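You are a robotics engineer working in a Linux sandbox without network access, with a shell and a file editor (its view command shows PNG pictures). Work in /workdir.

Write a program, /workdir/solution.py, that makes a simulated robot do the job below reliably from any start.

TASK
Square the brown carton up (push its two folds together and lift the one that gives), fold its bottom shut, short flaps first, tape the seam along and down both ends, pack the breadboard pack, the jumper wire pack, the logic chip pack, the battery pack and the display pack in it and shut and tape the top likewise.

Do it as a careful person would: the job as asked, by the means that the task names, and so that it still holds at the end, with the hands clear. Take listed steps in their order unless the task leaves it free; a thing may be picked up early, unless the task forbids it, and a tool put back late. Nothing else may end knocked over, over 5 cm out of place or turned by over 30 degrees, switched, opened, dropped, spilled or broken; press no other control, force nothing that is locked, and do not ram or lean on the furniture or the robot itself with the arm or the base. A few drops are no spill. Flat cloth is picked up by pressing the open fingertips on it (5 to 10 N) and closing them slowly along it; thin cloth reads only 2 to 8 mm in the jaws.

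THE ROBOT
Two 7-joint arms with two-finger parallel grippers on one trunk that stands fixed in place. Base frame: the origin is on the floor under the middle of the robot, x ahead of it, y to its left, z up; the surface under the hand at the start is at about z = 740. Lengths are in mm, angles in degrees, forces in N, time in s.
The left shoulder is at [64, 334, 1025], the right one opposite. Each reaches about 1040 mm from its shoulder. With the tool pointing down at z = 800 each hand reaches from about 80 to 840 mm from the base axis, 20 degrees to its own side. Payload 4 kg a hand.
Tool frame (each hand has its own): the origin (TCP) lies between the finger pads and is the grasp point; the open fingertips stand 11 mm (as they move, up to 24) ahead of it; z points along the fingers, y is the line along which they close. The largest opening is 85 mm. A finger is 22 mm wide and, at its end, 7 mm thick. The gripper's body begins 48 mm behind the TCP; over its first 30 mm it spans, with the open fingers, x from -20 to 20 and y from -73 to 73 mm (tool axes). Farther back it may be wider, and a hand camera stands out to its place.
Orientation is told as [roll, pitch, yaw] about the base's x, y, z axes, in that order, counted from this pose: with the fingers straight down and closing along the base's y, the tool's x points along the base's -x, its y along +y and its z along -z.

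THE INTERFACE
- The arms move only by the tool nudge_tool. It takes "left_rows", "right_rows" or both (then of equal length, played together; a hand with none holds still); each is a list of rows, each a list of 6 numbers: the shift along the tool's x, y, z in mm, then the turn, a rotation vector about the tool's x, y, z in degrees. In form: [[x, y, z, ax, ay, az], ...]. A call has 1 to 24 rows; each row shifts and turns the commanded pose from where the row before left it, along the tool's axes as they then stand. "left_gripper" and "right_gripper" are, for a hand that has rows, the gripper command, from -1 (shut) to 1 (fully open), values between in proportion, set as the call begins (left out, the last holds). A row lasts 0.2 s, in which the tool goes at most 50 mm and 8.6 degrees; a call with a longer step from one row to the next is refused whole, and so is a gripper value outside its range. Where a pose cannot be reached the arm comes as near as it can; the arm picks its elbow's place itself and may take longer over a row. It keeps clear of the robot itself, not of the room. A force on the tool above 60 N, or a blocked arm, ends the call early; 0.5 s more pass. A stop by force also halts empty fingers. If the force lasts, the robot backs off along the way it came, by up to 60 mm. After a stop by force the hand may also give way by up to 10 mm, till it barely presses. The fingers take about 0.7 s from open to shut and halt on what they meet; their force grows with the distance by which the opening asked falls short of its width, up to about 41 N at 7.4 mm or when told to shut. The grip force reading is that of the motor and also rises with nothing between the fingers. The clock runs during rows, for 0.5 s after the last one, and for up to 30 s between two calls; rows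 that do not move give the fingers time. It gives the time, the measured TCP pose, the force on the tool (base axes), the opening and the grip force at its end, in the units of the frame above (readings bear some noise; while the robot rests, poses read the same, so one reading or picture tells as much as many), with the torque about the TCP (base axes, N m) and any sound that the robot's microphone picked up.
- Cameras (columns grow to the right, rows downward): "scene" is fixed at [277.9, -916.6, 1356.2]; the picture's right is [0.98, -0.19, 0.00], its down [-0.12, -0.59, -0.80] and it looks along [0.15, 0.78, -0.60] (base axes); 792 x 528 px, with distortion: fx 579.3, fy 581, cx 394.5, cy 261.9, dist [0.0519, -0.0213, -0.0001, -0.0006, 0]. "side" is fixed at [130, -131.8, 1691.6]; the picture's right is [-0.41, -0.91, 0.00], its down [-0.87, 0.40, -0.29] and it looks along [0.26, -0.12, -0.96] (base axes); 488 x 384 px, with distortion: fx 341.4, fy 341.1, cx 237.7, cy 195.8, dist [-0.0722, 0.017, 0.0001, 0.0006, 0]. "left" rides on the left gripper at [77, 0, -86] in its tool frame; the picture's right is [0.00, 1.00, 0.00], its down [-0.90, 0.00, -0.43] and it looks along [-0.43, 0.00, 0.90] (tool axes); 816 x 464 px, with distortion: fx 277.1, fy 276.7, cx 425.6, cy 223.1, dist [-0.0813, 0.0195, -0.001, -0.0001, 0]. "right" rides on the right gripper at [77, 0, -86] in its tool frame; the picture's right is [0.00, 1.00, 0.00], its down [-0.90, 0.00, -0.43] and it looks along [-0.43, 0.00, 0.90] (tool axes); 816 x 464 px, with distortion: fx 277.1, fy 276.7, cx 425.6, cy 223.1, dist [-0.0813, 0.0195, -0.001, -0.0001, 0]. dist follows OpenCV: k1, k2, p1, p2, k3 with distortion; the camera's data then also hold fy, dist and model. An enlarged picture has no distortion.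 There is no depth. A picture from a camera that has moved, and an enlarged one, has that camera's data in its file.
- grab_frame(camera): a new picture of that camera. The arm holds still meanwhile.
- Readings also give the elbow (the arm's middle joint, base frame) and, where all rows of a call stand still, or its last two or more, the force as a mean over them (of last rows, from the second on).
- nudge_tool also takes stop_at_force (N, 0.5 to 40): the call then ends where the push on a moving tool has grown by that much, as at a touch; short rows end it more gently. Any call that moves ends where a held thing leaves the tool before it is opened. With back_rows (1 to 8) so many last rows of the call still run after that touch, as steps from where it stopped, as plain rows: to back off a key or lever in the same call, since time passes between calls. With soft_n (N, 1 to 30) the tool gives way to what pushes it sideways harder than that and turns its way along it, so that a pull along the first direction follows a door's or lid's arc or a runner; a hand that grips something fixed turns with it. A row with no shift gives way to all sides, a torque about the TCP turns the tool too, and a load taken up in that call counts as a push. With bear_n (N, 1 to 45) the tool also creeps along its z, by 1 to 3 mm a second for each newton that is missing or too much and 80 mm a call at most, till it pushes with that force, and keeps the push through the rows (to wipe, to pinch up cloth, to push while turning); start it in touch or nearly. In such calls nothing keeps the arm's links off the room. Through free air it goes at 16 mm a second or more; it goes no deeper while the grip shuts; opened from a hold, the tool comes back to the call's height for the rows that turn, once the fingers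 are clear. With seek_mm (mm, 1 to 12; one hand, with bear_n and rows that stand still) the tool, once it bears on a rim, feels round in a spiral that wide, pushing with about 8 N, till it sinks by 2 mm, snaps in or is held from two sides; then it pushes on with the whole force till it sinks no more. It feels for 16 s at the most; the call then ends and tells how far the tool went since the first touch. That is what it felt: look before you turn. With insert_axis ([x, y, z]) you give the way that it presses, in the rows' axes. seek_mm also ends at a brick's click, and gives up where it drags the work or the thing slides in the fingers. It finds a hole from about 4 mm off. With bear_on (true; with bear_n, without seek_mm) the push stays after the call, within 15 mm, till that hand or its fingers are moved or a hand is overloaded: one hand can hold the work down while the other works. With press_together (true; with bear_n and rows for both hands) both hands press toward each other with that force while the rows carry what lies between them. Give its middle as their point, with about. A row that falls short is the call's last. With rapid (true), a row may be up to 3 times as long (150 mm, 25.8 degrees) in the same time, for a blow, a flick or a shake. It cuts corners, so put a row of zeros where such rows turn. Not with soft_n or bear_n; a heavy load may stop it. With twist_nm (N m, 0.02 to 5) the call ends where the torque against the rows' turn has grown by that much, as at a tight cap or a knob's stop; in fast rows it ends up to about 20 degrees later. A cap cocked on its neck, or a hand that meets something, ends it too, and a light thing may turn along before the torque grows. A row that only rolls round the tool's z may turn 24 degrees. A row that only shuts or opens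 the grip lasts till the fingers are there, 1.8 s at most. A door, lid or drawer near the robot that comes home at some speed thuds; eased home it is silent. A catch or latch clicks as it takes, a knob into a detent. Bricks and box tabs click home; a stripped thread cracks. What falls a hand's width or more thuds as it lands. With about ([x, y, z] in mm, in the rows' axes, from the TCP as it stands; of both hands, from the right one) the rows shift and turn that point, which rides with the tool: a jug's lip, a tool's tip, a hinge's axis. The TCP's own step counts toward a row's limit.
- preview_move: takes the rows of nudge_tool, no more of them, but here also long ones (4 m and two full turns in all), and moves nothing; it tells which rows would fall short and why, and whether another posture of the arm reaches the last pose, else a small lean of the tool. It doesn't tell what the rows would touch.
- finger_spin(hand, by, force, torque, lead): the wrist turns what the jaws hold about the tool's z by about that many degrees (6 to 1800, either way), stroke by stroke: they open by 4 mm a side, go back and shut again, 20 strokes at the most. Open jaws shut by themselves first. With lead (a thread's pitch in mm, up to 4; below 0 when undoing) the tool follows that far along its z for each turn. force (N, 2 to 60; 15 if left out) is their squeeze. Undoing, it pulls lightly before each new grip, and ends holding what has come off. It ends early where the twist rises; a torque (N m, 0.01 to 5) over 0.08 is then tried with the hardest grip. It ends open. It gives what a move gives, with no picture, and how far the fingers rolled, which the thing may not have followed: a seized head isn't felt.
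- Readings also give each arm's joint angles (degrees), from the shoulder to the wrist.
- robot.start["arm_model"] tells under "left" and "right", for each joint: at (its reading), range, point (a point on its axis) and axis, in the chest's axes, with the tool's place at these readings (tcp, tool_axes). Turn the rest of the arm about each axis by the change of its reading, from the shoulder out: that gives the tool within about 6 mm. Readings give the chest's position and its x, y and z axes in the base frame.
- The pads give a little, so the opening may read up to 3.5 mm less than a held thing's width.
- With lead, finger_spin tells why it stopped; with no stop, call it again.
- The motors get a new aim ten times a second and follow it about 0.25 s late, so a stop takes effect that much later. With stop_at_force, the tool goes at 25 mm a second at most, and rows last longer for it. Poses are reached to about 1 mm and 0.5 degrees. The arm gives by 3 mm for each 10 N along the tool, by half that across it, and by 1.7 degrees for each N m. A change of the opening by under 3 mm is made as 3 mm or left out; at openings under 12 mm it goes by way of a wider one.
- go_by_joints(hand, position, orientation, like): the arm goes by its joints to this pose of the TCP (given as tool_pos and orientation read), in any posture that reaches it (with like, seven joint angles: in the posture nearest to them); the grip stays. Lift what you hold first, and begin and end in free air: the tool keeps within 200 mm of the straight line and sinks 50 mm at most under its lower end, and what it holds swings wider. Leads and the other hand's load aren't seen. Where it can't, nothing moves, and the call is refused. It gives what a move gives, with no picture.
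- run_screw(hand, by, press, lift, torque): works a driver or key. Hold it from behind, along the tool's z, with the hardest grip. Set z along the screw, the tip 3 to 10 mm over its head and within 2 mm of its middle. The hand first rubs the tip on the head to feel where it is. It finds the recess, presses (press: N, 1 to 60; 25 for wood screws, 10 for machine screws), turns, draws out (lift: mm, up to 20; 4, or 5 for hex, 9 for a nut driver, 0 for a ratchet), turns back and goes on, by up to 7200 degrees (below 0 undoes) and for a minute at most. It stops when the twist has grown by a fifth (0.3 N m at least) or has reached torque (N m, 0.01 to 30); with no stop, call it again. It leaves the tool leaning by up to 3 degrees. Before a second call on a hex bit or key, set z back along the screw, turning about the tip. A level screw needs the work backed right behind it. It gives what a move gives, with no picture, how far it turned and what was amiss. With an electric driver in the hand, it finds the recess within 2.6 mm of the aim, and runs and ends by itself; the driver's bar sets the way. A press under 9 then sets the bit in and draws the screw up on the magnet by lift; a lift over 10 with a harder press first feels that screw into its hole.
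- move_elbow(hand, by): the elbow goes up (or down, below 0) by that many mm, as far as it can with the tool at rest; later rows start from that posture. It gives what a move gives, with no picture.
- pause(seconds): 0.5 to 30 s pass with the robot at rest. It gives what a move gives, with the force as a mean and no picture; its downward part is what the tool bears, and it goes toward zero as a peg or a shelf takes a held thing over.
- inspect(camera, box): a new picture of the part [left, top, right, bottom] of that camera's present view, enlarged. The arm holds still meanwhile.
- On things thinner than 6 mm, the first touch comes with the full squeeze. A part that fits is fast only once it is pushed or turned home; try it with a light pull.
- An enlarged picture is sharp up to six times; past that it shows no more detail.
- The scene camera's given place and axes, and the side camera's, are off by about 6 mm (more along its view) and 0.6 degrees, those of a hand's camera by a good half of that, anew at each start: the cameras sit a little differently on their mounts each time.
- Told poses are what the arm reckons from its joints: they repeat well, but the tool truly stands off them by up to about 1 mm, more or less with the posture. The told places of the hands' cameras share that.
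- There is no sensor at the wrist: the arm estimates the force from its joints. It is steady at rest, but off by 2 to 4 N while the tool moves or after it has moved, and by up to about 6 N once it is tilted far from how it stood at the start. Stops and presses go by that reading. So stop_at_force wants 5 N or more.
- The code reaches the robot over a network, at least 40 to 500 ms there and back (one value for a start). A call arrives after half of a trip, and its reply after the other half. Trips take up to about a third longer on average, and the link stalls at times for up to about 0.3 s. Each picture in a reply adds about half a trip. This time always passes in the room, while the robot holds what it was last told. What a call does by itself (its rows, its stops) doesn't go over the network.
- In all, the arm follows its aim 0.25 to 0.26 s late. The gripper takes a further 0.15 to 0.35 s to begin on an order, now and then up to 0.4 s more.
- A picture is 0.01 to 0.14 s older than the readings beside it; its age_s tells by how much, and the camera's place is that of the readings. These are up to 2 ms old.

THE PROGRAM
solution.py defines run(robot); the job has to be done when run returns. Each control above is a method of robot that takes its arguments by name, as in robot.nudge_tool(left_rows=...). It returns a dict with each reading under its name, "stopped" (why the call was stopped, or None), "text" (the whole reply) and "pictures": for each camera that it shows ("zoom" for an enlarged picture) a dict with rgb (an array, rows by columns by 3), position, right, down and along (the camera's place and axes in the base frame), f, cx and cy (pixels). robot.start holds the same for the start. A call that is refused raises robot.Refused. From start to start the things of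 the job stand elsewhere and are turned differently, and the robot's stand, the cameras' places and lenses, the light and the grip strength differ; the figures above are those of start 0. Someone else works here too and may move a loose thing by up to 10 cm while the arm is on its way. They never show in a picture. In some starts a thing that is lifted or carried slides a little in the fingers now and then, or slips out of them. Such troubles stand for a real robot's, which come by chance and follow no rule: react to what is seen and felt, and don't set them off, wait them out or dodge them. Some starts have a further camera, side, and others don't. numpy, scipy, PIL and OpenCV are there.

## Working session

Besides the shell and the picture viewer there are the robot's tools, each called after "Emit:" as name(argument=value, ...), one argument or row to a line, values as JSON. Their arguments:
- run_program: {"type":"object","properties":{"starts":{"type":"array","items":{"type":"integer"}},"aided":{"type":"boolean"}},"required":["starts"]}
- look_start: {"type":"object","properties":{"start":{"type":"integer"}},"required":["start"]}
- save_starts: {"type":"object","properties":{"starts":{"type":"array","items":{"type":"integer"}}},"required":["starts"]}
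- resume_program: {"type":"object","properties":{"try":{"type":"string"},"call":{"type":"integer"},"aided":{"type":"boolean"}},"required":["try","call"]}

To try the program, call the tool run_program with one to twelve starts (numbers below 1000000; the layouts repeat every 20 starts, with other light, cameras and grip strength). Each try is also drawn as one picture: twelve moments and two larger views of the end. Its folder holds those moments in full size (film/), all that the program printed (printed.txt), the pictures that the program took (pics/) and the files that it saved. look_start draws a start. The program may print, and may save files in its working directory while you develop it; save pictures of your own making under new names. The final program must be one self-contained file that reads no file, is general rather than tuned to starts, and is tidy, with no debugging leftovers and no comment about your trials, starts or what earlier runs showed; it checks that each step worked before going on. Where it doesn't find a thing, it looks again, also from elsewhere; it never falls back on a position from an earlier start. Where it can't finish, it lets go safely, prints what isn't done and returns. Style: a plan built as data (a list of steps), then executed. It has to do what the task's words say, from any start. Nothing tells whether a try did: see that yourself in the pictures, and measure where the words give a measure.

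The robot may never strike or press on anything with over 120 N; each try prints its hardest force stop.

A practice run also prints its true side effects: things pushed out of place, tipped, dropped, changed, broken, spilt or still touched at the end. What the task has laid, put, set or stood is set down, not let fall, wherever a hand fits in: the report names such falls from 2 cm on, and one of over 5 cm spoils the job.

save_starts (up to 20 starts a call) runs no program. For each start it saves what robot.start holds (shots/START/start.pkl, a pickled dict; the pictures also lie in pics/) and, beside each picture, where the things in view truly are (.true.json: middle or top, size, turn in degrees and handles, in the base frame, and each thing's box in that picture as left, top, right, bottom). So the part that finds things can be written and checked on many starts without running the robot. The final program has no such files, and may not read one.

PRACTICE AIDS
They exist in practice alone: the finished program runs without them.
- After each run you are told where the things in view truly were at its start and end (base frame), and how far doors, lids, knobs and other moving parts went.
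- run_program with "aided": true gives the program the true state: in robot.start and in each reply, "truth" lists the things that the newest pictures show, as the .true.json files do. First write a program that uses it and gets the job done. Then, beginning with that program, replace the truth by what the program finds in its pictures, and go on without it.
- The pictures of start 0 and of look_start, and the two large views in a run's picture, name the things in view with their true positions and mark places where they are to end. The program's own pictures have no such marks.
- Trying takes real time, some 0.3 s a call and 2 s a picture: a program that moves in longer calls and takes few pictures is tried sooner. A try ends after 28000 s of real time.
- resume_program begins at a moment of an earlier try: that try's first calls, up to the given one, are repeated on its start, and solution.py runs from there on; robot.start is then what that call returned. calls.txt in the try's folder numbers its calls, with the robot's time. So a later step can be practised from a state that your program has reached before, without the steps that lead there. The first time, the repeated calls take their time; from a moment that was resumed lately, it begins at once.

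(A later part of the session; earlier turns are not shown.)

```bash
cd /workdir && cat src/c_view.py src/c_real.py; cat dev/dry3.py
```

```text
# ---------------------------------------------------------------- pictures

class View:
    """A picture with its camera, whose pose is the one told unless a better one is given."""

    def __init__(self, picture, pose=None):
        self.rgb = picture['rgb']
        axes = np.stack([picture['right'], picture['down'], picture['along']], 1)
        self.pose = T(picture['position'], Rotation.from_matrix(axes).as_matrix()) if pose is None else pose
        self.lens = np.array([[picture['f'], 0, picture['cx']], [0, picture.get('fy', picture['f']), picture['cy']],
                              [0, 0, 1.]])
        self.dist = np.array(picture.get('dist', np.zeros(5)), float)
        self.size = np.array(self.rgb.shape[1::-1])
        self.smooth = cv2.GaussianBlur(self.rgb.astype(np.float32), (0, 0), 0.8)
        self.clear = np.ones(self.rgb.shape[:2], np.uint8)

    def hide_fingers(self, tool, opening):
        """Mark the part of the picture that the hand itself fills."""
        half, tip = opening / 2, tip_ahead(opening)
        for side in (-1, 1):
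            parts = ([(x, y, z) for x in (-12, 12) for y, z in ((half - 1, tip + 1), (half + 9, tip + 1),
                                                                (half - 1, tip - 42), (half + 15, tip - 30))],
                     [(x, y, z) for x in (-20, 20) for y, z in ((half - 1, tip - 41), (half + 16, tip - 41),
                                                                (half / 2 - 5, -51), (76, -68))],
                     [(20, y, z) for y in (0, 30) for z in (-50, -60)])
            for part in parts:
                hull = cv2.convexHull(self.pixels(at(tool, np.multiply(part, [1, side, 1]))).astype(np.int32))
                cv2.fillConvexPoly(self.clear, hull, 0)
        self.clear = np.minimum.accumulate(self.clear, 0)

    def pixels(self, points):
        local = at(inv(self.pose), np.reshape(points, (-1, 3)))
        x, y = local[:, :2].T / np.maximum(local[:, 2], 1)
        k1, k2, p1, p2, k3 = self.dist
        r = np.minimum(x * x + y * y, 5)
        gain = 1 + r * (k1 + r * (k2 + r * k3))
        bent = np.stack([x * gain + 2 * p1 * x * y + p2 * (r + 2 * x * x),
                         y * gain + 2 * p2 * x * y + p1 * (r + 2 * y * y)], 1)
        return bent * np.diag(self.lens)[:2] + self.lens[:2, 2]

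    def rays(self, pixels):
        flat = cv2.undistortPointsIter(np.reshape(pixels, (-1, 1, 2)).astype(float), self.lens, self.dist,
                                       None, None, (3, 20, 1e-6)).reshape(-1, 2)
        return np.c_[flat, np.ones(len(flat))] @ self.pose[:3, :3].T

    def on_level(self, pixels, height):
        """Where the pixels' rays meet a level plane."""
        rays = self.rays(pixels)
        return self.pose[:3, 3] + rays * (height - self.pose[2, 3]) / np.minimum(rays[:, 2:], -1e-3)

    def inside(self, pixels, margin=3):
        """Which pixels lie in the picture and clear of the hand."""
        column, row = np.moveaxis(np.clip(pixels, 0, self.size - 1).astype(int), -1, 0)
        return ((pixels >= margin) & (pixels < self.size - margin)).all(-1) & (self.clear[row, column] > 0)

    def from_above(self, middle, reach, grain):
        """The level plane through a point as seen from straight above: colours, what is seen, and places."""
        steps = np.arange(-reach, reach + 1e-6, grain)
        places = np.stack(np.meshgrid(middle[0] + steps, middle[1] + steps, middle[2], indexing='ij'), -1)[:, :, 0]
        pixels = self.pixels(places).reshape(len(steps), len(steps), 2)
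        return self.sample(self.smooth, pixels), self.inside(pixels, 1), places

    def sample(self, image, pixels):
        pixels = np.asarray(pixels, np.float32)
        return cv2.remap(image, pixels[..., 0], pixels[..., 1], cv2.INTER_LINEAR, borderMode=cv2.BORDER_REPLICATE)

    def edges(self, image, points, beyond, reach):
        """Where the image falls most steeply on the way from each point toward its partner in `beyond`.

        Returns the pixels found, the directions of search and the steepness there.
        """
        start = self.pixels(points)
        way = self.pixels(beyond) - start
        way /= np.maximum(norm(way, axis=1, keepdims=True), 1e-9)
        steps = np.arange(-reach - 1, reach + 1.01, 0.5)
        profile = self.sample(image, start[:, None] + way[:, None] * steps[:, None])
        fall = profile[:, :-2] - profile[:, 2:]
        best, rows = fall[:, 1:-1].argmax(1) + 1, np.arange(len(start))
        before, peak, after = (fall[rows, best + k] for k in (-1, 0, 1))
        between = np.clip((after - before) / np.maximum(2 * (2 * peak - before - after), 1e-9), -1, 1)
        found = start + way * (steps[best + 1] + 0.5 * between)[:, None]
        return found, way, np.where(self.inside(found) & self.inside(start), peak, -1)


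def fit_outline(view, image, outline, start, reaches, least, spread, expected=None):
    """Fit the numbers of a model so that its outline lies on the image's falling edges.

    outline(numbers) gives points on the edges and points just beyond them; spread tells how far each
    number may lie from the one expected. Returns the numbers and the share of the outline that fits.
    """
    numbers = np.array(start, float)
    expected = numbers if expected is None else expected
    for reach in reaches:
        found, way, steepness = view.edges(image, *outline(numbers), reach)
        seen = steepness > least

        def misses(trial):
            off = ((view.pixels(outline(trial)[0]) - found) * way).sum(1)
            return np.r_[off[seen], (trial - expected) / spread]

        result = least_squares(misses, numbers, loss='cauchy', f_scale=max(0.4, reach / 8), max_nfev=25)
        numbers = result.x
    return numbers, (abs(result.fun[:seen.sum()]) < 1.2).sum() / max((steepness != -1).sum(), len(seen) / 2)


def line(a, b, out, count):
    """Points along an edge, and points just beyond it."""
    points = np.linspace(a, b, count)
    return points, points + 0.3 * np.asarray(out, float)


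def joined(lines):
    return tuple(np.concatenate(part) for part in zip(*lines))


def find_mount(picture, tool):
    """A hand camera's pose in the tool's frame, from the light strips on the sides of the open fingers."""
    view = View(picture)
    light = view.smooth.sum(2)

    def outline(shift):
        lines = []
        for side in (-1, 1):
            inner, outer = side * 44.25, side * 49.5
            lines += [line([FINGER, inner, -24], [FINGER, inner, 4], [0, -side, 0], 20),
                      line([FINGER, outer, -25], [FINGER, outer, -14], [0, side, 0], 10),
                      line([FINGER, inner + 1.2 * side, -26.5], [FINGER, outer - 1.2 * side, -26.5], [0, 0, -1], 14)]
        return [at(tool, points + shift) for points in joined(lines)]

    grid = np.mgrid[-12:12.1:1.5, -12:12.1:1.5, -15:15.1:1.5].reshape(3, -1).T
    points, beyond = outline(np.zeros(3))
    points = points + (grid @ tool[:3, :3].T)[:, None]
    inner, outer = (view.sample(light, view.pixels(points + sign * 5 * (beyond - outline(np.zeros(3))[0]))
                                .reshape(len(grid), -1, 2)) for sign in (-1, 1))
    best = np.clip(np.log((inner + 20) / (outer + 20)), -1, 0.5).mean(1).argmax()
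    shift, share = fit_outline(view, light, outline, grid[best], (6, 5, 4, 3, 2), 0.02 * np.median(inner[best]), 10)
    return T(-shift) @ inv(tool) @ view.pose, share
class Eyes:
    """Takes pictures and finds the things in them."""

    def __init__(self, arms):
        self.arms = arms
        self.fitted = {hand: [] for hand in HANDS}      # each fit of a hand camera's place, and how well it fitted
        self.mounts = {}
        for hand in HANDS:
            if arms.now['t'] > 1: continue  #dev
            self.calibrate(hand, arms.now['pictures'][hand])
        self.scene = None       # the fixed camera's view when the carton was last measured
        self.looked = None      # and the time of it

    def calibrate(self, hand, picture):
        """Improve the camera's place on the hand by a picture of the open fingers."""
        self.fitted[hand].append(find_mount(picture, self.arms.pose(hand)))
        poses, shares = zip(*self.fitted[hand])
        place = np.average([pose[:3, 3] for pose in poses], 0, np.power(shares, 8) + 1e-9)
        self.mounts[hand] = T(place, poses[-1][:3, :3])

    def view(self, hand):
        picture = self.arms.picture(hand)
        if self.arms.opening(hand) > OPEN - 1 and len(self.fitted[hand]) < 5:
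            self.calibrate(hand, picture)
        view = View(picture, self.arms.pose(hand) @ self.mounts[hand])
        view.hide_fingers(self.arms.pose(hand), self.arms.opening(hand))
        return view

    def survey(self):
        """The table's front and right edges, the tray, the flat carton and the gun; None for what isn't found."""
        left, right = self.view('left'), self.view('right')
        front, side = table_edges([left, right])
        carton, share, _ = carton_in(left, lying_carton(T([450, -195, TABLE]), FLAT), 250, range(-48, 49, 6))
        dev.seen('survey', (front, side, share, [m[1] for h in HANDS for m in self.fitted[h]]))  #dev
        return front, side, front and tray_in(left, front), carton if share > 0.5 else None, gun_on_table(right)

    def carton(self, hand, guesses):
        """The carton by the model that fits best, or None. The first model has the benefit of the doubt."""
        view = self.view(hand)
        fits = [carton_in(view, guess) for guess in guesses]
        best = int(np.argmax([share + 3 * cover + 0.12 * (number == 0) for number, (_, share, cover) in enumerate(fits)]))
        found, share, cover = fits[best]
        dev.seen('carton', (guesses, fits, best))  #dev
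        if share < 0.45 or cover < 0.7:
            return None
        self.scene = View(self.arms.picture('scene'))
        self.looked = self.arms.now['t']
        return found

    def just_looked(self):
        return self.looked == self.arms.now['t']

    def carton_has_moved(self, carton):
        """Whether the fixed camera now sees the mat where it saw the carton."""
        view = View(self.arms.picture('scene'))
        bared = (silhouette(view, carton.corners(), 1) > 0) & card_mask(self.scene) & mat_mask(view.smooth)
        if self.arms.holding['left']:
            bared &= silhouette(view, box(self.arms.pose('left'), np.full(3, 110)), 1) == 0
        count = cv2.morphologyEx(bared.astype(np.uint8), cv2.MORPH_OPEN, np.ones((2, 2), np.uint8)).sum()
        dev.seen('moved', count)  #dev
        return count > 150

    def tape(self, top, end):
        share = tape_share(self.view('left'), top, end)
        dev.seen('tape', (top, end, share))  #dev
        return share > 0.7

    def gun(self, near):
        found = gun_on_table(self.view('right'))
        dev.seen('gun', found)  #dev
        return found if found is not None and norm(found[:3, 3] - near[:3, 3]) < 250 else None

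    def grip(self, grip):
        """How the right hand holds the gun by now; as before, if the picture doesn't tell."""
        found = gun_in_hand(self.view('right'), self.arms.pose('right'), grip)
        dev.seen('grip', (grip, found))  #dev
        return grip if found is None else found

    def pack(self, name, near, reach, tray=None):
        """A pack near a point: at that height, or, with the tray given, in the tray or on the mat beside it."""
        view, pack = self.view('left'), PACKS[name]
        found = pack_in(view, pack, near if tray is None else np.r_[near[:2], TRAY_FLOOR + pack.size[2] / 2], reach)
        if found is not None and tray is not None and distance_to(tray, TRAY, found[:3, 3]) > 0:
            found = pack_in(view, pack, np.r_[found[:2, 3], TABLE + pack.size[2] / 2], 20)
        dev.seen('pack', (name, near, found))  #dev
        return found

    def pack_in_hand(self, name, held):
        """The pose of a pack in the left tool's frame, which was this when it was taken."""
        tool = self.arms.pose('left')
        found = pack_in_hand(self.view('left'), PACKS[name], tool @ held)
        dev.seen('pack', (name, (tool @ held)[:3, 3], found))  #dev
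        return inv(tool) @ found


"""dry3.py layouts [code]: the whole job on an ideal robot with ideal eyes; prints the least margins per place in the code"""
import os; os.environ['OMP_NUM_THREADS']=os.environ['OPENBLAS_NUM_THREADS']='1'
from dry import *
import traceback,linecache
SRC=''.join(open('/workdir/src/%s.py'%n).read() for n in('a_base','b_model','c_view','c_eyes','c_real','d_job','e_run','z_dev')); LINES=SRC.split('\n')
LAY=pickle.load(open('/workdir/dev/layouts.pkl','rb'))
def boxgap(S,P,size):
    q=abs((S[:,:3]-P[:3,3])@P[:3,:3])-np.array(size)/2; d=np.linalg.norm(np.maximum(q,0),axis=1)+np.minimum(q.max(1),0)-S[:,3]; return d.min(),int(d.argmin())
def one(start,code=''):
    os.makedirs('/tmp/dry%d'%start,exist_ok=True); os.chdir('/tmp/dry%d'%start); open('log.txt','w')
    G={'__name__':'sol','print':lambda *a:None}; exec(SRC,G); L=LAY[start]['L']; ed=LAY[start]['edges']; W={}; dev=G['dev']
    def tp(n,off=90): return T(L[n]['centre'],Rz(L[n]['yaw']+off))
    world=dict(gun=tp('red tape gun',0)); tray=tp('black goods tray'); F=tp('brown carton'); F[2,3]=740
    class Eyes:
        def __init__(s,arms): s.arms=arms; s.looked=None
        def survey(s): return ed[0],ed[1],tray,G['lying_carton'](F,-87),world['gun']
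        def carton(s,hand,g): s.arms.pause(.5); s.looked=s.arms.now['t']; return g[0]
        def just_looked(s): return s.looked==s.arms.now['t']
        def carton_has_moved(s,c): return False
        def tape(s,*a): return True
        def gun(s,near): world['gun']=near; return near
        def grip(s,g): return T(G['HANDLE_AT'],G['attitude'](0,36,180))
        def pack(s,n,near,reach,tray=None): return tp(n)
        def pack_in_hand(s,n,h): return h
    G['Eyes']=Eyes; exec(code,G)
    oldmove=G['Arms'].move
    def move(s,*a,**k): rb.free=k.get('step',45)>=45; return oldmove(s,*a,**k)
    G['Arms'].move=move
    def tag():
        fs=[f for f in traceback.extract_stack() if f.filename=='<string>' and f.name not in('call','move','move_one','both','roll','run','carry_out','go','fly','expect','check_turned','<listcomp>')]
        return '%s:%d'%(fs[-1].name,fs[-1].lineno)+('/%d'%dev.k if fs[-1].name in('tumble','look_at_carton') else '')
    def warn(kind,m,lim,info=''):
        if m<lim:
            k=(tag(),kind)
            if k not in W or m<W[k][0]: W[k]=(m,info)
    NH=len(col.hand(50)); fing=np.array([i%14<6 and i<28 for i in range(NH+14)])
    class Dry_(Dry):
        def nudge_tool(s,**a):
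            job=dev.job; lastw=dict(s.w)
            for h in HANDS:
                if h+'_gripper' in a: s.w[h]=42.5*(a[h+'_gripper']+1)
                if s.w[h]<1 and s.P[h][2,3]<800 and lastw[h]>30: s.w[h]=22 if h=='right' else lastw[h]-14
            for k in range(len(a.get('left_rows',a.get('right_rows')))):
                moved=False
                for h in HANDS:
                    r=a.get(h+'_rows',[0]*99)[k]
                    if np.any(np.abs(r)>1e-6):
                        assert np.linalg.norm(r[:3])<=50 and np.linalg.norm(r[3:])<=8.6
                        s.P[h]=s.P[h]@T(r[:3],Rot.from_rotvec(r[3:],degrees=True).as_matrix()); warn(h[0]+'-joint',s.track(h),2,s.q[h].round().astype(int).tolist()); moved=True
                        warn(h[0]+'-flip',s.q[h][5],0)
                s.t+=.2
                if not moved: continue
                A={h:col.arm(h,s.P[h],s.q[h],s.w[h]) for h in HANDS}; B=dict(A)
                if job.arms.holding['right']: B['right']=np.vstack([A['right'],col.put(col.gun(),s.P['right']@inv(job.grip))])
                g=col.gap(B['left'],B['right']); warn('hands',g[0],8,g[1].round().tolist())
                t=tag()
                for h in HANDS:
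                    S=B[h]; body=A[h][~fing]
                    warn(h[0]+'-table',(body[:,2]-body[:,3]).min()-740,6)
                    d=(np.cos(np.radians(36))*(ed[0]+340-S[:,0])+np.sin(np.radians(36))*(S[:,2]-740)-S[:,3])+999*((S[:,1]<-400)|(S[:,2]-S[:,3]>1005)); warn(h[0]+'-leaflet',d.min(),0,int(d.argmin()))
                    if 'pack' not in t:
                        warn(h[0]+'-tray',*boxgap(S,tray,(290,180,12))[:1],4)
                    for n,p in G['PACKS'].items():
                        if n not in job.packed and not('pack' in t and n==[m for m in G['PACKS'] if m not in job.packed][0]): g=boxgap(S,tp(n),p.size); warn(h[0]+'-pack',g[0],4,g[1])
                    if not job.arms.holding['right'] and 'gun' not in t:
                        g=col.gap(S,col.put(col.gun(),world['gun'])); warn(h[0]+'-gun',g[0],10,g[1].round().tolist())
                    if s.free and job.carton is not None and dev.k>1:
                        c=job.carton.corners(); u=np.linspace(0,1,9)[:,None,None,None]; v=np.linspace(0,1,4)[:,None,None]
                        P=(c[:,0]+u*(c[:,1]-c[:,0])+v*(c[:,3]-c[:,0])).reshape(-1,3); g=col.gap(S,np.c_[P,0*P[:,0]]); warn(h[0]+'-carton',g[0],4)
            s.t+=.8; return s.rep()
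    Dry_.__name__='Dry'; rb=Dry_(start); rb.G=G
    try: G['run'](rb)
    except SystemExit: pass
    log=open('log.txt').read()
    return start,W,rb.t,log[log.find('TROUBLE'):] if 'TROUBLE' in log else '',dev.job.place
if __name__=='__main__':
    from multiprocessing import Pool
    starts=range(20) if sys.argv[1]=='all' else [int(x) for x in sys.argv[1].split(',')]
    R=Pool(2).starmap(one,[(s,sys.argv[2] if len(sys.argv)>2 else '') for s in starts]); K={}
    for s,W,t,tr,pl in R:
        if tr: print(s,tr)
        for k,v in W.items(): K.setdefault(k,[]).append((v[0],s,v[1]))
    print('times',[int(r[2]) for r in R])
    for k,v in sorted(K.items(),key=lambda kv:int(kv[0][0].split(':')[1].split('/')[0])):
        v.sort(key=lambda x:x[0]); print(*k,'|',LINES[int(k[0].split(':')[1].split('/')[0])-1].strip()[:38],'|','n=%d'%len(v),' '.join('%d:%.0f'%(s,m) for m,s,i in v[:5]),v[0][2])
```

```bash
cd /workdir && cat src/c_eyes.py
```

```text
def colours(image):
    """Hue, saturation and value."""
    return np.moveaxis(cv2.cvtColor(image / 255, cv2.COLOR_RGB2HSV), 2, 0)


def tinted(image, hues, least):
    hue, saturation, value = colours(image)
    return ((hue - hues[0]) % 360 < hues[1] - hues[0]) & (saturation > least) & (value > 0.07)


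def mat_mask(image):
    return tinted(image, (95, 175), 0.15)


def card_mask(view):
    red, green, blue = np.moveaxis(view.smooth, 2, 0)
    return (red > 1.14 * green) & (red > 1.55 * blue) & (red > 15)


def red_patches(view):
    """The outlines of the red patches in a picture, the largest first."""
    mask = tinted(view.smooth, (-20, 17), 0.25) & (view.smooth[..., 0] > 30) & (view.clear > 0)
    mask = cv2.morphologyEx(mask.astype(np.uint8), cv2.MORPH_OPEN, np.ones((3, 3), np.uint8))
    patches = cv2.findContours(mask, cv2.RETR_EXTERNAL, cv2.CHAIN_APPROX_NONE)[0]
    return sorted((p[:, 0].astype(float) for p in patches if cv2.contourArea(p) > 60), key=len, reverse=True)


def dark_ring(view, patch):
    """The middle of the dark line round a patch."""
    rim = patch[view.inside(patch, 7)][::2]
    out = rim - patch.mean(0)
    out /= norm(out, axis=1, keepdims=True)
    steps = np.arange(-4, 5.01, 0.25)
    darkest = view.sample(view.smooth[..., 0], rim[:, None] + out[:, None] * steps[:, None]).argmin(1)
    return (rim + out * steps[darkest, None])[(darkest > 2) & (darkest < len(steps) - 3)]


def off_hub(view, ring, gun):
    """How far the ring's pixels lie from the hub's rim, with the gun at this pose."""
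    into = inv(gun @ T(HUB_AT))
    rays, eye = view.rays(ring) @ into[:3, :3].T, at(into, view.pose[:3, 3])
    return norm(eye[:2] - rays[:, :2] * eye[2] / rays[:, 2:], axis=1) - HUB


def gun_on_table(view):
    """The pose of the gun as it lies, from its red hub and handle."""
    level = TABLE + GUN_SIZE[2] / 2
    patches = red_patches(view)[:8]
    for patch in patches:
        middle = view.on_level(patch, level + HUB_AT[2])[:, :2]
        if not 1.6 * HUB < np.ptp(middle, axis=0).max() < 2.4 * HUB:
            continue
        ring = dark_ring(view, patch)
        if len(ring) < 15:
            continue
        fit = least_squares(lambda xy: off_hub(view, ring, T(np.r_[xy - HUB_AT[:2], level])), middle.mean(0),
                            loss='soft_l1', f_scale=0.5)
        if np.percentile(abs(fit.fun), 70) > 1.8:
            continue
        for other in patches:
            centre, size, _ = cv2.minAreaRect(view.on_level(other, level)[:, :2].astype(np.float32))
            ahead = fit.x - centre
            if other is not patch and 60 < max(size) < 160 and min(size) < 50 and 85 < norm(ahead) < 160:
                axes = Rz(heading(ahead) - np.degrees(np.arcsin((HUB_AT[1] - HANDLE_AT[1]) / norm(ahead))))
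                return T(np.r_[fit.x - (axes @ HUB_AT)[:2], level], axes)
    return None


def gun_in_hand(view, tool, grip):
    """The tool's pose in the gun's frame, from the hub as the holding hand's camera sees it."""
    def slid(numbers):
        return T(HANDLE_AT + numbers[:3], Ry(numbers[3]) @ Rx(numbers[4])) @ T(-HANDLE_AT)

    gun, steady = tool @ inv(grip), np.array([0.01, 0.05, 0.02, 0.01, 0.05])
    expected = view.pixels(at(gun, HUB_AT))[0]
    for patch in red_patches(view)[:3]:
        if norm(patch.mean(0) - expected) < 110 and np.ptp(patch[:, 0]) > 110:
            ring = dark_ring(view, patch)
            if len(ring) > 50:
                fit = least_squares(lambda numbers: np.r_[off_hub(view, ring, gun @ slid(numbers)), numbers * steady],
                                    np.zeros(5), loss='soft_l1', f_scale=0.2)
                if np.percentile(abs(fit.fun), 70) < 0.4 and (abs(fit.x) < [25, 6, 25, 18, 8]).all():
                    return inv(slid(fit.x * [1, 1, 1, 1, 0])) @ grip
    return None


def along_edges(corners, count):
    """Points on the edges of four-cornered faces, and the edges' directions there."""
    ways = np.roll(corners, -1, 1) - corners
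    shares = (np.arange(count)[:, None] + 0.5) / count
    return corners[:, :, None] + ways[:, :, None] * shares, np.repeat(ways[:, :, None], count, 2)


def silhouette(view, corners, scale):
    """A picture, at this scale, of where these faces are seen."""
    image = np.zeros((view.size[::-1] * scale).astype(int), np.uint8)
    rims = np.linspace(corners, np.roll(corners, -1, 1), 4, endpoint=False, axis=2)
    for rim in view.pixels(rims).reshape(len(corners), -1, 2):
        cv2.fillPoly(image, [np.round(((np.clip(rim, -999, 1999) + 0.5) * scale - 0.5) * 16).astype(np.int32)], 1, shift=4)
    return image


def place_roughly(view, mask, corners_at, height, yaws, reach):
    """The shift and the turn at which a model covers most of a mask and least of what lies round it."""
    scale, numbers = 0.25, np.zeros(3)
    small = cv2.resize(((mask - 0.4) * view.clear).astype(np.float32), None, fx=scale, fy=scale, interpolation=cv2.INTER_AREA)
    for reach, turns in ((reach, yaws), (30, (-6, -3, 0, 3, 6)), (10, (-2, 0, 2))):
        middle = np.r_[corners_at(numbers)[..., :2].mean((0, 1)), height]
        pixel = view.pixels(middle)[0]
        pad = int(reach * scale * view.lens[0, 0] / norm(middle - view.pose[:3, 3])) + 1
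        wide, tried = np.pad(small, pad), []
        for turn in turns:
            inner = silhouette(view, corners_at(numbers + [0, 0, turn]), scale)
            shape = 2. * inner - cv2.dilate(inner, np.ones((7, 7), np.uint8))
            _, score, _, where = cv2.minMaxLoc(cv2.matchTemplate(wide, shape.astype(np.float32), cv2.TM_CCORR))
            tried.append((score - 0.2 * abs(numbers[2] + turn), turn, where))
        _, turn, where = max(tried)
        numbers += np.r_[(view.on_level(pixel + (np.array(where) - pad) / scale, height)[0] - middle)[:2], turn]
    return numbers


def fit_silhouette(view, image, corners_at, start, spread, reaches, least):
    """Fit a model's numbers so that its silhouette lies on the image's falling edges."""
    numbers = np.array(start, float)
    for reach in reaches:
        corners = corners_at(numbers)
        points, ways = (part.reshape(-1, 3) for part in along_edges(corners, 20))
        rays, pixels = points - view.pose[:3, 3], view.pixels(points)
        out = np.cross(ways, rays)
        out *= (norm(rays, axis=1) / np.maximum(norm(out, axis=1), 1e-9) / view.lens[0, 0])[:, None]
        covered = silhouette(view, corners, 2)
        left, right = (view.sample(covered, 2 * np.array([view.pixels(points + side * k * out) for k in (1, 2.5)]) + 0.5)
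                       for side in (1, -1))
        rim = np.flatnonzero((abs(left.sum(0, int) - right.sum(0, int)) == 2) & view.inside(pixels))
        rim = rim[np.unique(pixels[rim] // 4, axis=0, return_index=True)[1]]
        if len(rim) < 20:
            return numbers, 0.
        beyond = (out * np.where(left[0], -1, 1)[:, None])[rim]

        def outline(trial):
            found = along_edges(corners_at(trial), 20)[0].reshape(-1, 3)[rim]
            return found, found + beyond

        numbers, share = fit_outline(view, image, outline, numbers, (reach,), least, spread, start)
    dev_rim[0] = outline(numbers)[0]  #dev
    return numbers, share


def carton_in(view, guess, reach=130, yaws=range(-30, 31, 6)):
    """The carton as the picture shows it, the share of its outline that fits, and how well it covers the card."""
    mask = card_mask(view)
    red, green, blue = np.moveaxis(view.smooth, 2, 0)
    warmth = 2 * red - green - blue
    rough = place_roughly(view, mask, lambda numbers: guess.varied(np.r_[numbers, np.zeros(5)]).corners(),
                          (guess.highest() + guess.frame[2, 3]) / 2, yaws, reach)
    skew = 10 if guess.frame[2, 0] > 0.9 and guess.skew > -80 else 0.7 if guess.frame[2, 2] > 0.9 else 0.05
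    spread = np.r_[30, 30, 10, skew, np.where(abs(guess.flaps - 45) < 38, 2, 0.1)]
    least = 0.1 * np.median(warmth[mask]) if mask.any() else 5
    numbers, share = fit_silhouette(view, warmth, lambda numbers: guess.varied(numbers).corners(),
                                    np.r_[rough, np.zeros(5)], spread, (10, 6, 4, 3), least)
    found = guess.varied(numbers)
    inner = silhouette(view, found.corners(), 1)
    near = (cv2.dilate(inner, np.ones((31, 31), np.uint8)) & view.clear) > 0
    return found, share, (mask & near & (inner > 0)).sum() / max(((mask | (inner > 0)) & near).sum(), 1)


def table_edges(views):
    """The x of the mat's front edge and the y of its right edge."""
    fronts, rights = [], []
    for view in views:
        image, seen, places = view.from_above([500, -450, TABLE], 500, 4)
        mat = cv2.morphologyEx((mat_mask(image) & seen).astype(np.uint8), cv2.MORPH_OPEN, np.ones((3, 3), np.uint8)) > 0
        for edges, axis in ((fronts, 0), (rights, 1)):
            for cells, lit, where in zip(*(np.moveaxis(part, axis, 1) for part in (mat, seen, places))):
                first = cells.argmax()
                if cells.sum() > 15 and first > 5 and lit[first - 5]:
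                    edges.append(where[first, axis])
    return [np.percentile(edges, 20) if len(edges) > 10 else None for edges in (fronts, rights)]


def tray_in(view, front):
    """The pose of the black tray."""
    image, seen, places = view.from_above([front + 250, 60, TABLE + 8], 330, 2)
    hue, saturation, value = colours(image)
    mat = np.median(value[mat_mask(image) & seen]) if (mat_mask(image) & seen).any() else 0.5
    dark = seen & (places[..., 0] > front - 8) & (value < 0.75 * mat) & ~tinted(image, (90, 250), 0.17) & (saturation < 0.45)
    dark = cv2.morphologyEx(dark.astype(np.uint8), cv2.MORPH_OPEN, np.ones((2, 2), np.uint8))
    for patch in cv2.findContours(dark, cv2.RETR_EXTERNAL, cv2.CHAIN_APPROX_SIMPLE)[0]:
        centre, size, turn = cv2.minAreaRect(places[patch[:, 0, 1], patch[:, 0, 0], :2].astype(np.float32))
        if (abs(np.sort(size)[::-1] - TRAY[:2]) < 30).all():
            return T([*centre, TABLE + TRAY[2] / 2], Rz(turn + 90 * (size[1] > size[0])))
    return None


def fit_pack(view, pack, pose_at, start, spread, reaches):
    """Fit the edges of a pack's top and of the white label on it."""
    length, width, height = pack.size
    faces = np.array([box(T(), pack.size)[-1], box(T([LABEL_AT, 0, 0]), (LABEL, width - 7, height))[-1, ::-1]])
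    points, ways = (part.reshape(-1, 3) for part in along_edges(faces, 14))
    beyond = points + 0.3 * np.cross(ways, UP) / norm(ways, axis=1, keepdims=True)
    numbers, share = fit_outline(view, np.ptp(view.smooth, axis=2), lambda trial: at(pose_at(trial), [points, beyond]),
                                 start, reaches, 4, spread)
    dev_rim[0], dev_rim[2:] = at(pose_at(numbers), points), [share]  #dev
    return share, numbers


def pack_in(view, pack, near, reach):
    """The pose of a pack that lies level near a point."""
    length, width, height = pack.size
    image, seen, places = view.from_above(near + UP * height / 2, reach + 60, 2)
    _, saturation, value = colours(image)
    signal = seen * (tinted(image, pack.hues, 0.36).astype(np.float32) - ((saturation < 0.3) & (value > 0.45)))
    cells, tried = np.moveaxis(np.mgrid[-60:61:2, -60:61:2], 0, 2), []
    for yaw in range(0, 360, 6):
        x, y = np.moveaxis(cells @ Rz(yaw)[:2, :2], 2, 0)
        inside = (abs(x) < length / 2) & (abs(y) < width / 2)
        label = (abs(x - LABEL_AT) < LABEL / 2) & (abs(y) < width / 2 - 3)
        barcode = (abs(x + length / 2 - 9) < 4) & (abs(y) < width / 2 - 8)
        ring = (abs(x) < length / 2 + 7) & (abs(y) < width / 2 + 7) & ~inside
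        pattern = sum(weight * part / part.sum() for weight, part in (
            (0.7, inside & ~label & ~barcode), (-0.4, label), (-0.1, barcode), (-0.3, ring)))
        score = cv2.matchTemplate(signal, pattern.astype(np.float32), cv2.TM_CCORR)
        tried.append((score.max(), yaw, np.unravel_index(score.argmax(), score.shape)))
    score, yaw, (row, column) = max(tried)
    dev_rim[1:] = [score]  #dev

    def lying(numbers):
        return T([*numbers[:2], near[2]], Rz(numbers[2]))

    grain = view.lens[0, 0] / norm(near - view.pose[:3, 3])
    share, numbers = fit_pack(view, pack, lying, [*places[row + 30, column + 30, :2], yaw], 10, (int(2 + 3 * grain), 4, 3))
    return lying(numbers) if min(score, share) > 0.45 else None


def pack_in_hand(view, pack, pose):
    """The pose of a held pack, which may have slid and pivoted between the fingers."""
    def slid(numbers):
        return pose @ T(numbers[:3], Ry(numbers[3]))

    fits = [fit_pack(view, pack, slid, [x, 0, z, 0], [10, 1, 3, 3], (10, 6, 3)) for x in (0, -6, 6, -12, 12) for z in (0, -7)]
    share, numbers = max(fits, key=lambda fit: fit[0] * (abs(fit[1]) < [20, 5, 15, 25]).all() - 0.003 * norm(fit[1]))
    dev_rim[2:] = [share]  #dev
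    return slid(numbers) if share > 0.6 and norm(numbers) < 30 else pose


def tape_share(view, top, end):
    """How much of the seam (end 0), or of the first stretch down an end (1 or -1), differs from the bare card beside it."""
    if end:
        line_of_tape = np.linspace([0, end * (LENGTH + CARD), -8], [0, end * (LENGTH + CARD), -26], 10)
    else:
        line_of_tape = np.linspace([0, -98, 0], [0, 98, 0], 50)

    def strip(offsets):
        points = at(top, line_of_tape[:, None] + np.outer(offsets, [1, 0, 0]))
        return np.median(colours(view.sample(view.smooth, view.pixels(points).reshape(len(points), -1, 2)))[1:], 2)

    bare = strip([-56, -50, -44, 44, 50, 56])
    differs = [abs(np.log((strip(side * np.array([6, 9, 12])) + 0.02) / (bare + 0.02))).sum(0) for side in (-1, 1)]
    dev_rim[1:] = [np.percentile(differs, [5, 25, 50, 75])]  #dev
    return (np.min(differs, 0) > 0.15).mean()


dev_rim = [0]  #dev
```

```bash
cd /workdir && cat dev/dry.py dev/col.py dev/mg.py; cat res; sed -n 1,80p dev/kin2.py; grep -n "def tumble" -A62 dev/d_job_v1.py
```

```text
"""dry.py: run solution.py on an ideal robot, tracking joint margins"""
import sys,pickle,runpy,os,builtins
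import lib1,col
from lib1 import *
print=builtins.print
class Dry:
    class Refused(Exception): pass
    def __init__(s,start,truth=()):
        s.start=pickle.load(open('/workdir/shots/%d/start.pkl'%start,'rb')); s.t=0; s.truth=list(truth)
        s.P={h:T(s.start[h+'_tool_pos'],rpy2R(s.start[h+'_orientation'])) for h in HANDS}
        s.q={h:np.array(s.start[h+'_joint angles']) for h in HANDS}; s.w={h:85. for h in HANDS}; s.low={h:99 for h in HANDS}; s.n=0; s.held=None
    def tag(s):
        import traceback
        return [f.name+':%d'%f.lineno for f in traceback.extract_stack() if f.filename=='<string>' and f.name not in('call','move','move_one','both','roll','run','main','steps','go')][-2:]
    W={}; H=[]
    def warn(s,h,m,q):
        t=s.tag(); k=(t[-1].split(':')[0],h,s.G['dev'].end)
        if k not in s.W or m<s.W[k][0]: s.W[k]=(m,t,s.n+1,q)
    def rep(s):
        r=dict(t=s.t,text='',stopped=None,truth=s.truth,pictures={}); s.n+=1
        for h in HANDS:
            r.update({h+'_tool_pos':s.P[h][:3,3].copy(),h+'_orientation':R2rpy(s.P[h][:3,:3]),h+'_wrist_force':[0,0,0],h+'_opening':s.w[h],h+'_joint angles':s.q[h],h+'_gripper_force':0,h+'_moment':[0,0,0]})
        return r
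    def track(s,h,far=False):
        S=sols(h,s.P[h])
        if S is None: return -99
        Q=S[0].reshape(-1,7); Q=s.q[h]+wrap(Q-s.q[h]); m=np.minimum(Q-LIM[:,0],LIM[:,1]-Q).min(1)
        d=np.linalg.norm(Q-s.q[h],axis=1); i=(d-(0 if far else 1.2)*np.minimum(m,20)).argmin(); s.q[h]=Q[i]; return m[i]
    def nudge_tool(s,**a):
        lo={h:(99,0) for h in HANDS}; near=(99,)
        for h in HANDS:
            if h+'_gripper' in a: s.w[h]=42.5*(a[h+'_gripper']+1)
        n=len(a.get('left_rows',a.get('right_rows')))
        for k in range(n):
            for h in HANDS:
                if h+'_rows' not in a: continue
                r=a[h+'_rows'][k]
                s.P[h]=s.P[h]@T(r[:3],Rot.from_rotvec(r[3:],degrees=True).as_matrix()); m=s.track(h)
                if m<lo[h][0]: lo[h]=m,s.q[h]
            A={h:col.arm(h,s.P[h],s.q[h],s.w[h]) for h in HANDS}
            if s.held is not None: A['right']=np.vstack([A['right'],col.put(col.gun(),s.P['right']@inv(s.held))])
            g=col.gap(A['left'],A['right'])
            if g[0]<near[0]: near=g
        for h in HANDS:
            if lo[h][0]<3: s.warn(h,lo[h][0],np.round(lo[h][1]))
        if near[0]<7: s.warn('gap',near[0],np.round(near[1]))
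        s.H.append((s.n+1,s.tag()[-1],[np.round(s.q[h]).astype(int) for h in HANDS])); s.t+=.8+.2*n; return s.rep()
    def go_by_joints(s,hand,position,orientation,like=None):
        s.P[hand]=T(position,rpy2R(orientation)); old=s.q[hand]
        if like is not None: s.q[hand]=np.array(like)
        s.track(hand,True); s.t+=1+np.abs(old-s.q[hand]).max()/30; return s.rep()
    def pause(s,seconds): s.t+=seconds; return s.rep()
    def grab_frame(s,camera): r=s.rep(); r['pictures']={camera:s.start['pictures'].get(camera)}; return r
    def inspect(s,camera,box): r=s.rep(); r['pictures']={'zoom':s.start['pictures'].get(camera)}; return r
if __name__=='__main__':
    os.makedirs('/tmp/dry',exist_ok=True); os.chdir('/tmp/dry'); open('log.txt','w')
    import json,glob
    st=int(sys.argv[1]); tr=[t for f in glob.glob('/workdir/shots/%d/pics/*.true.json'%st) for t in json.load(open(f))['things']]
    rb=Dry(st,tr)
    if len(sys.argv)>2: exec(sys.argv[2])
    runpy.run_path('/workdir/solution.py')['run'](rb); print('t',rb.t,'calls',rb.n)
    print(''.join(l for l in open('log.txt') if 'fly' in l and 'margin' in l))
"""sphere models"""
from lib1 import *
def hand(w):
    S=[]; a=tip_ahead(w)
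    for s in (1,-1):
        for z in (a-5,a-15,a-25):
            for x in (-6,6): S.append((x,s*(w/2+4),z,5))
        o=63+(75-63)*w/85
        for t in (0,.33,.66,1):
            for x in (-10,10): S.append((x,s*((w/2+12)*(1-t)+(o-10)*t),-22-48*t,10))
    for z in (-75,-100,-130): S.append((0,0,z,38))
    for y in (-8,8):
        for z in (-98,-115): S.append((-44,y,z,13))
    S.append((84,0,-102,22)); S.append((55,0,-110,12))
    for y in (-25,25): S.append((60,y,-155,25))
    for z in (-170,-205,-240,-275,-309): S.append((0,0,z,47))
    return np.array(S,float)
def gun():
    S=[]
    for a in range(0,360,30):
        for z in (-14,14): S.append((37+40*cos(a),7+40*sin(a),z,15))
    for z in (-16,0,14): S.append((141.5,-51.5,z,12.5))
    for t in (.25,.5,.75): S.append((141.5-70*t,-51.5+25*t,-20,10))
    for x in range(-140,-30,20): S.append((x,-19,0,14))
    return np.array(S,float)
def put(S,P): return np.c_[S[:,:3]@P[:3,:3].T+P[:3,3],S[:,3]]
def limb(a,b,r,n=7): return np.array([list(a+(b-a)*t)+[r] for t in np.linspace(0,1,n)])
def gap(A,B):
    d=np.linalg.norm(A[:,None,:3]-B[None,:,:3],axis=2)-A[:,None,3]-B[None,:,3]; i,j=np.unravel_index(d.argmin(),d.shape); return d[i,j],A[i,:3],B[j,:3]
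def arm(h,P,q,w):
    sg=SG[h]; a,b=np.radians(q[0]*sg[0]),np.radians(q[1]*sg[1]); E=SH[h]+L1*np.array([np.cos(a)*np.sin(b),np.sin(a)*np.sin(b),np.cos(b)]); W=P[:3,3]-L3*P[:3,2]
    return np.vstack([put(hand(w),P),limb(W,E,48),limb(E,SH[h],52)])
import sys,numpy as np,builtins
from kin2 import sols,LIM,SW
print=builtins.print
G={}; exec(open('/workdir/src/a_base.py').read()+open('/workdir/src/b_model.py').read()+open('/workdir/src/d_job.py').read(),G); globals().update({k:v for k,v in G.items() if not k.startswith('__')})
def mg(h,P,full=False,sw=60):
    s=sols(h,P)
    if s is None: return (-99,None) if full else -99
    Q,E,W=s; Q=Q[:,0]; m=np.minimum(Q-LIM[:,0],LIM[:,1]-Q).min(1); m=np.minimum(m,(E[:,2]-900)/5); m[np.abs(np.degrees(SW))>sw]=-99
    return (round(m.max()),Q[m.argmax()].round()) if full else round(m.max())
PL=((385,-235),(385,-285),(430,-235),(430,-285),(480,-235),(480,-285))
#!/usr/bin/env python3
"""res try k [last]: build a solution that resumes at step k of that try"""
import sys,glob,pickle,base64,zlib,os
d=sorted(glob.glob('/workdir/runs/%s'%sys.argv[1]))[0]; k=int(sys.argv[2]); raw=open('%s/state_%d.pkl'%(d,k),'rb').read()
last=sys.argv[3] if len(sys.argv)>3 else '99'
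open('/workdir/dev/m_res.py','w').write("def setup(job):\n    dev.load(%r); dev.last=%s\n"%(base64.b64encode(zlib.compress(raw)).decode(),last))
os.system('/workdir/build dev/m_res.py')
print(os.path.basename(d),'call',pickle.loads(raw)['n'])
import numpy as np
from lib1 import *
from builtins import print
import kin
L1,L2,L3=421.,314.5,309.5
SH={'left':np.array([60,330,1025.]),'right':np.array([60,-330,1025.])}
SG={'left':np.array([-1,1,1,1,1,1,1]),'right':np.array([1,1,-1,1,-1,1,-1])}
LIM=kin.LIM
def chain(h,q):
    q=np.array(q)*SG[h]; return Rz(q[0])@Ry(q[1])@Rz(q[2])@Ry(q[3])@Rz(q[4])@Ry(q[5])@Rz(q[6])
RT={h:chain(h,kin.M[h]['at']).T@np.array(kin.M[h]['tool_axes']).T for h in SH}
RT={h:np.round(RT[h]) for h in RT}
SW=np.radians(np.arange(-120,121,5.))
def wrap(a): return (a+180)%360-180
def sols(h,P):
    """array [swivel, flip(2), 7], elbow positions; None if out of reach"""
    W=P[:3,3]-L3*P[:3,2]; d=W-SH[h]; D=np.linalg.norm(d)
    c4=(D*D-L1*L1-L2*L2)/(2*L1*L2)
    if abs(c4)>1: return None
    q4=np.degrees(np.arccos(c4)); n=d/D; up=np.array([0,0,1.])-n*n[2]; up/=np.linalg.norm(up); sd=np.cross(n,up)
    a=(L1*L1-L2*L2+D*D)/(2*D); r=np.sqrt(L1*L1-a*a)
    E=a*n+r*(np.cos(SW)[:,None]*up+np.sin(SW)[:,None]*sd); u=E/L1; f=(d-E)/L2
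    y=np.cross(u,f); y/=np.linalg.norm(y,axis=1,keepdims=True)
    q1=np.arctan2(u[:,1],u[:,0]); q2=np.arccos(u[:,2]); y2=np.stack([-np.sin(q1),np.cos(q1),0*q1],1)
    q3=np.arctan2(np.sum(np.cross(y2,y)*u,1),np.sum(y2*y,1))
    R4=np.stack([np.cross(y,f),y,f],2); Mx=np.transpose(R4,(0,2,1))@(P[:3,:3]@RT[h].T)
    q6=np.arccos(np.clip(Mx[:,2,2],-1,1)); q5=np.arctan2(Mx[:,1,2],Mx[:,0,2]); q7=np.arctan2(Mx[:,2,1],-Mx[:,2,0])
    Q=np.degrees(np.stack([q1,q2,q3,0*q1+np.radians(q4),q5,q6,q7],1))
    Q2=Q.copy(); Q2[:,4]+=180; Q2[:,5]*=-1; Q2[:,6]+=180
    return wrap(np.stack([Q,Q2],1)*SG[h]),E+SH[h],W
def margin(h,P,flip=None,roll=True):
    s=sols(h,P)
    if s is None: return -99,None
    Q,E,W=s; m=np.minimum(Q-LIM[:,0],LIM[:,1]-Q)
    if not roll: m=m[:,:,:6]
    m=m.min(2); m=np.minimum(m,((E[:,2]-860)/5)[:,None])
    if flip is not None: m[:,1-flip]=-99
    i=np.unravel_index(m.argmax(),m.shape); return m[i],Q[i]
if __name__=='__main__':
    print(RT)
    for h in SH: print(margin(h,kin.fk(h,kin.M[h]['at'])[0]))
110:    def tumble(self, walls, yaw, first):
111-        """Clamp two opposite walls between the hands, turn the carton a quarter over and set it on the work place.
112-
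113-        walls: 0 for the long ones, 1 for the ends; first: how far each hand leans away at the outset.
114-        """
115-        arms, carton = self.arms, self.carton
116-        self.look_at_carton()
117-        axis = carton.frame[:3, walls] * np.sign(carton.frame[1, walls])
118-        start, start_yaw = carton.frame[:3, 3], heading(axis) - 90
119-        turned = Rz(-start_yaw) @ carton.frame[:3, :3]
120-
121-        def carrier(share, clear=0.):
122-            axes = Rz(start_yaw + share * (yaw - start_yaw)) @ Ry(90 * share)
123-            place = start[:2] + share * (self.place - start[:2])
124-            return T(np.r_[place, carton.rest_height(axes @ turned) + clear], axes)
125-
126-        def clamp(hand, gap):
127-            out = np.array([0, SIDE[hand], 0])
128-            axes = Ry(first[hand]) @ attitude(-90 * SIDE[hand], 58, 90 * SIDE[hand])
129-            return touching(out * ((WIDTH, LENGTH)[walls] + CARD + gap), out, axes, 56)
130-
131-        def both(stages, **options):
132-            arms.move(**{h: [frame @ clamp(h, gap) for frame, gap in stages] for h in HANDS}, **options)
133-
134-        above = carton.highest() - start[2] + 20
135-        both([(carrier(0, above), 35), (carrier(0), 25)], lw=56, rw=56)
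136-        dev.note('beside')  #dev
137-        both([(carrier(0), 4), (carrier(0), -9)], step=12)
138-        dev.note('clamped')  #dev
139-        both([(carrier(0, 25), -9)], step=15)
140-        dev.note('lifted')  #dev
141-        both([(carrier(share, 25), -9) for share in np.linspace(0, 1, 10)[1:]], step=25, turn=6)
142-        dev.note('turned')  #dev
143-        dev.zoom(carrier(1, 25), 700)  #dev
144-        both([(carrier(1, 5), -9), (carrier(1), -9)], step=8)
145-        dev.note('set')  #dev
146-        both([(carrier(1), 3), (carrier(1), 25)], step=12)
147-        carton.frame = carrier(1) @ T(rotation=turned)
148-        above = carton.highest() - carton.frame[2, 3] + 20
149-        both([(carrier(1, above), 35)])
150-
151-    def stand_bottom_up(self):
152-        yaw = heading(self.carton.frame[:3, 1]) - 90
153-        self.tumble(1, ACROSS, {'left': np.clip(2 * yaw - 25, -45, 5), 'right': -20})
154-
155-    def turn_over(self, yaw):
156-        self.tumble(0, yaw, {'left': -10, 'right': -65})
157-        carton = self.carton
158-        if carton.frame[2, 2] < -0.9:
159-            carton.frame = carton.frame @ T(rotation=Rx(180))
160-            carton.flaps, carton.under, carton.skew = np.zeros(4), np.full(4, 90.), -carton.skew
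161-            dev.end = 'top'  #dev
162-
163-    def turn_carton(self, wanted=None):
164-        """Slide the carton by one long flap to the work place, and turn it to the yaw wanted, or for taping."""
165-        arms, carton, wanted = self.arms, self.carton, wanted or taping_yaw(self.place)
166-        for attempt in range(4):
167-            top = self.look_at_carton()
168-            yaw = heading(top[:3, 0])
169-            if norm(top[:2, 3] - self.place) < 15 and abs(wrap(yaw - wanted)) < 5:
170-                return
171-            if attempt == 3:
172-                raise Trouble('the carton does not stay at the work place')
```

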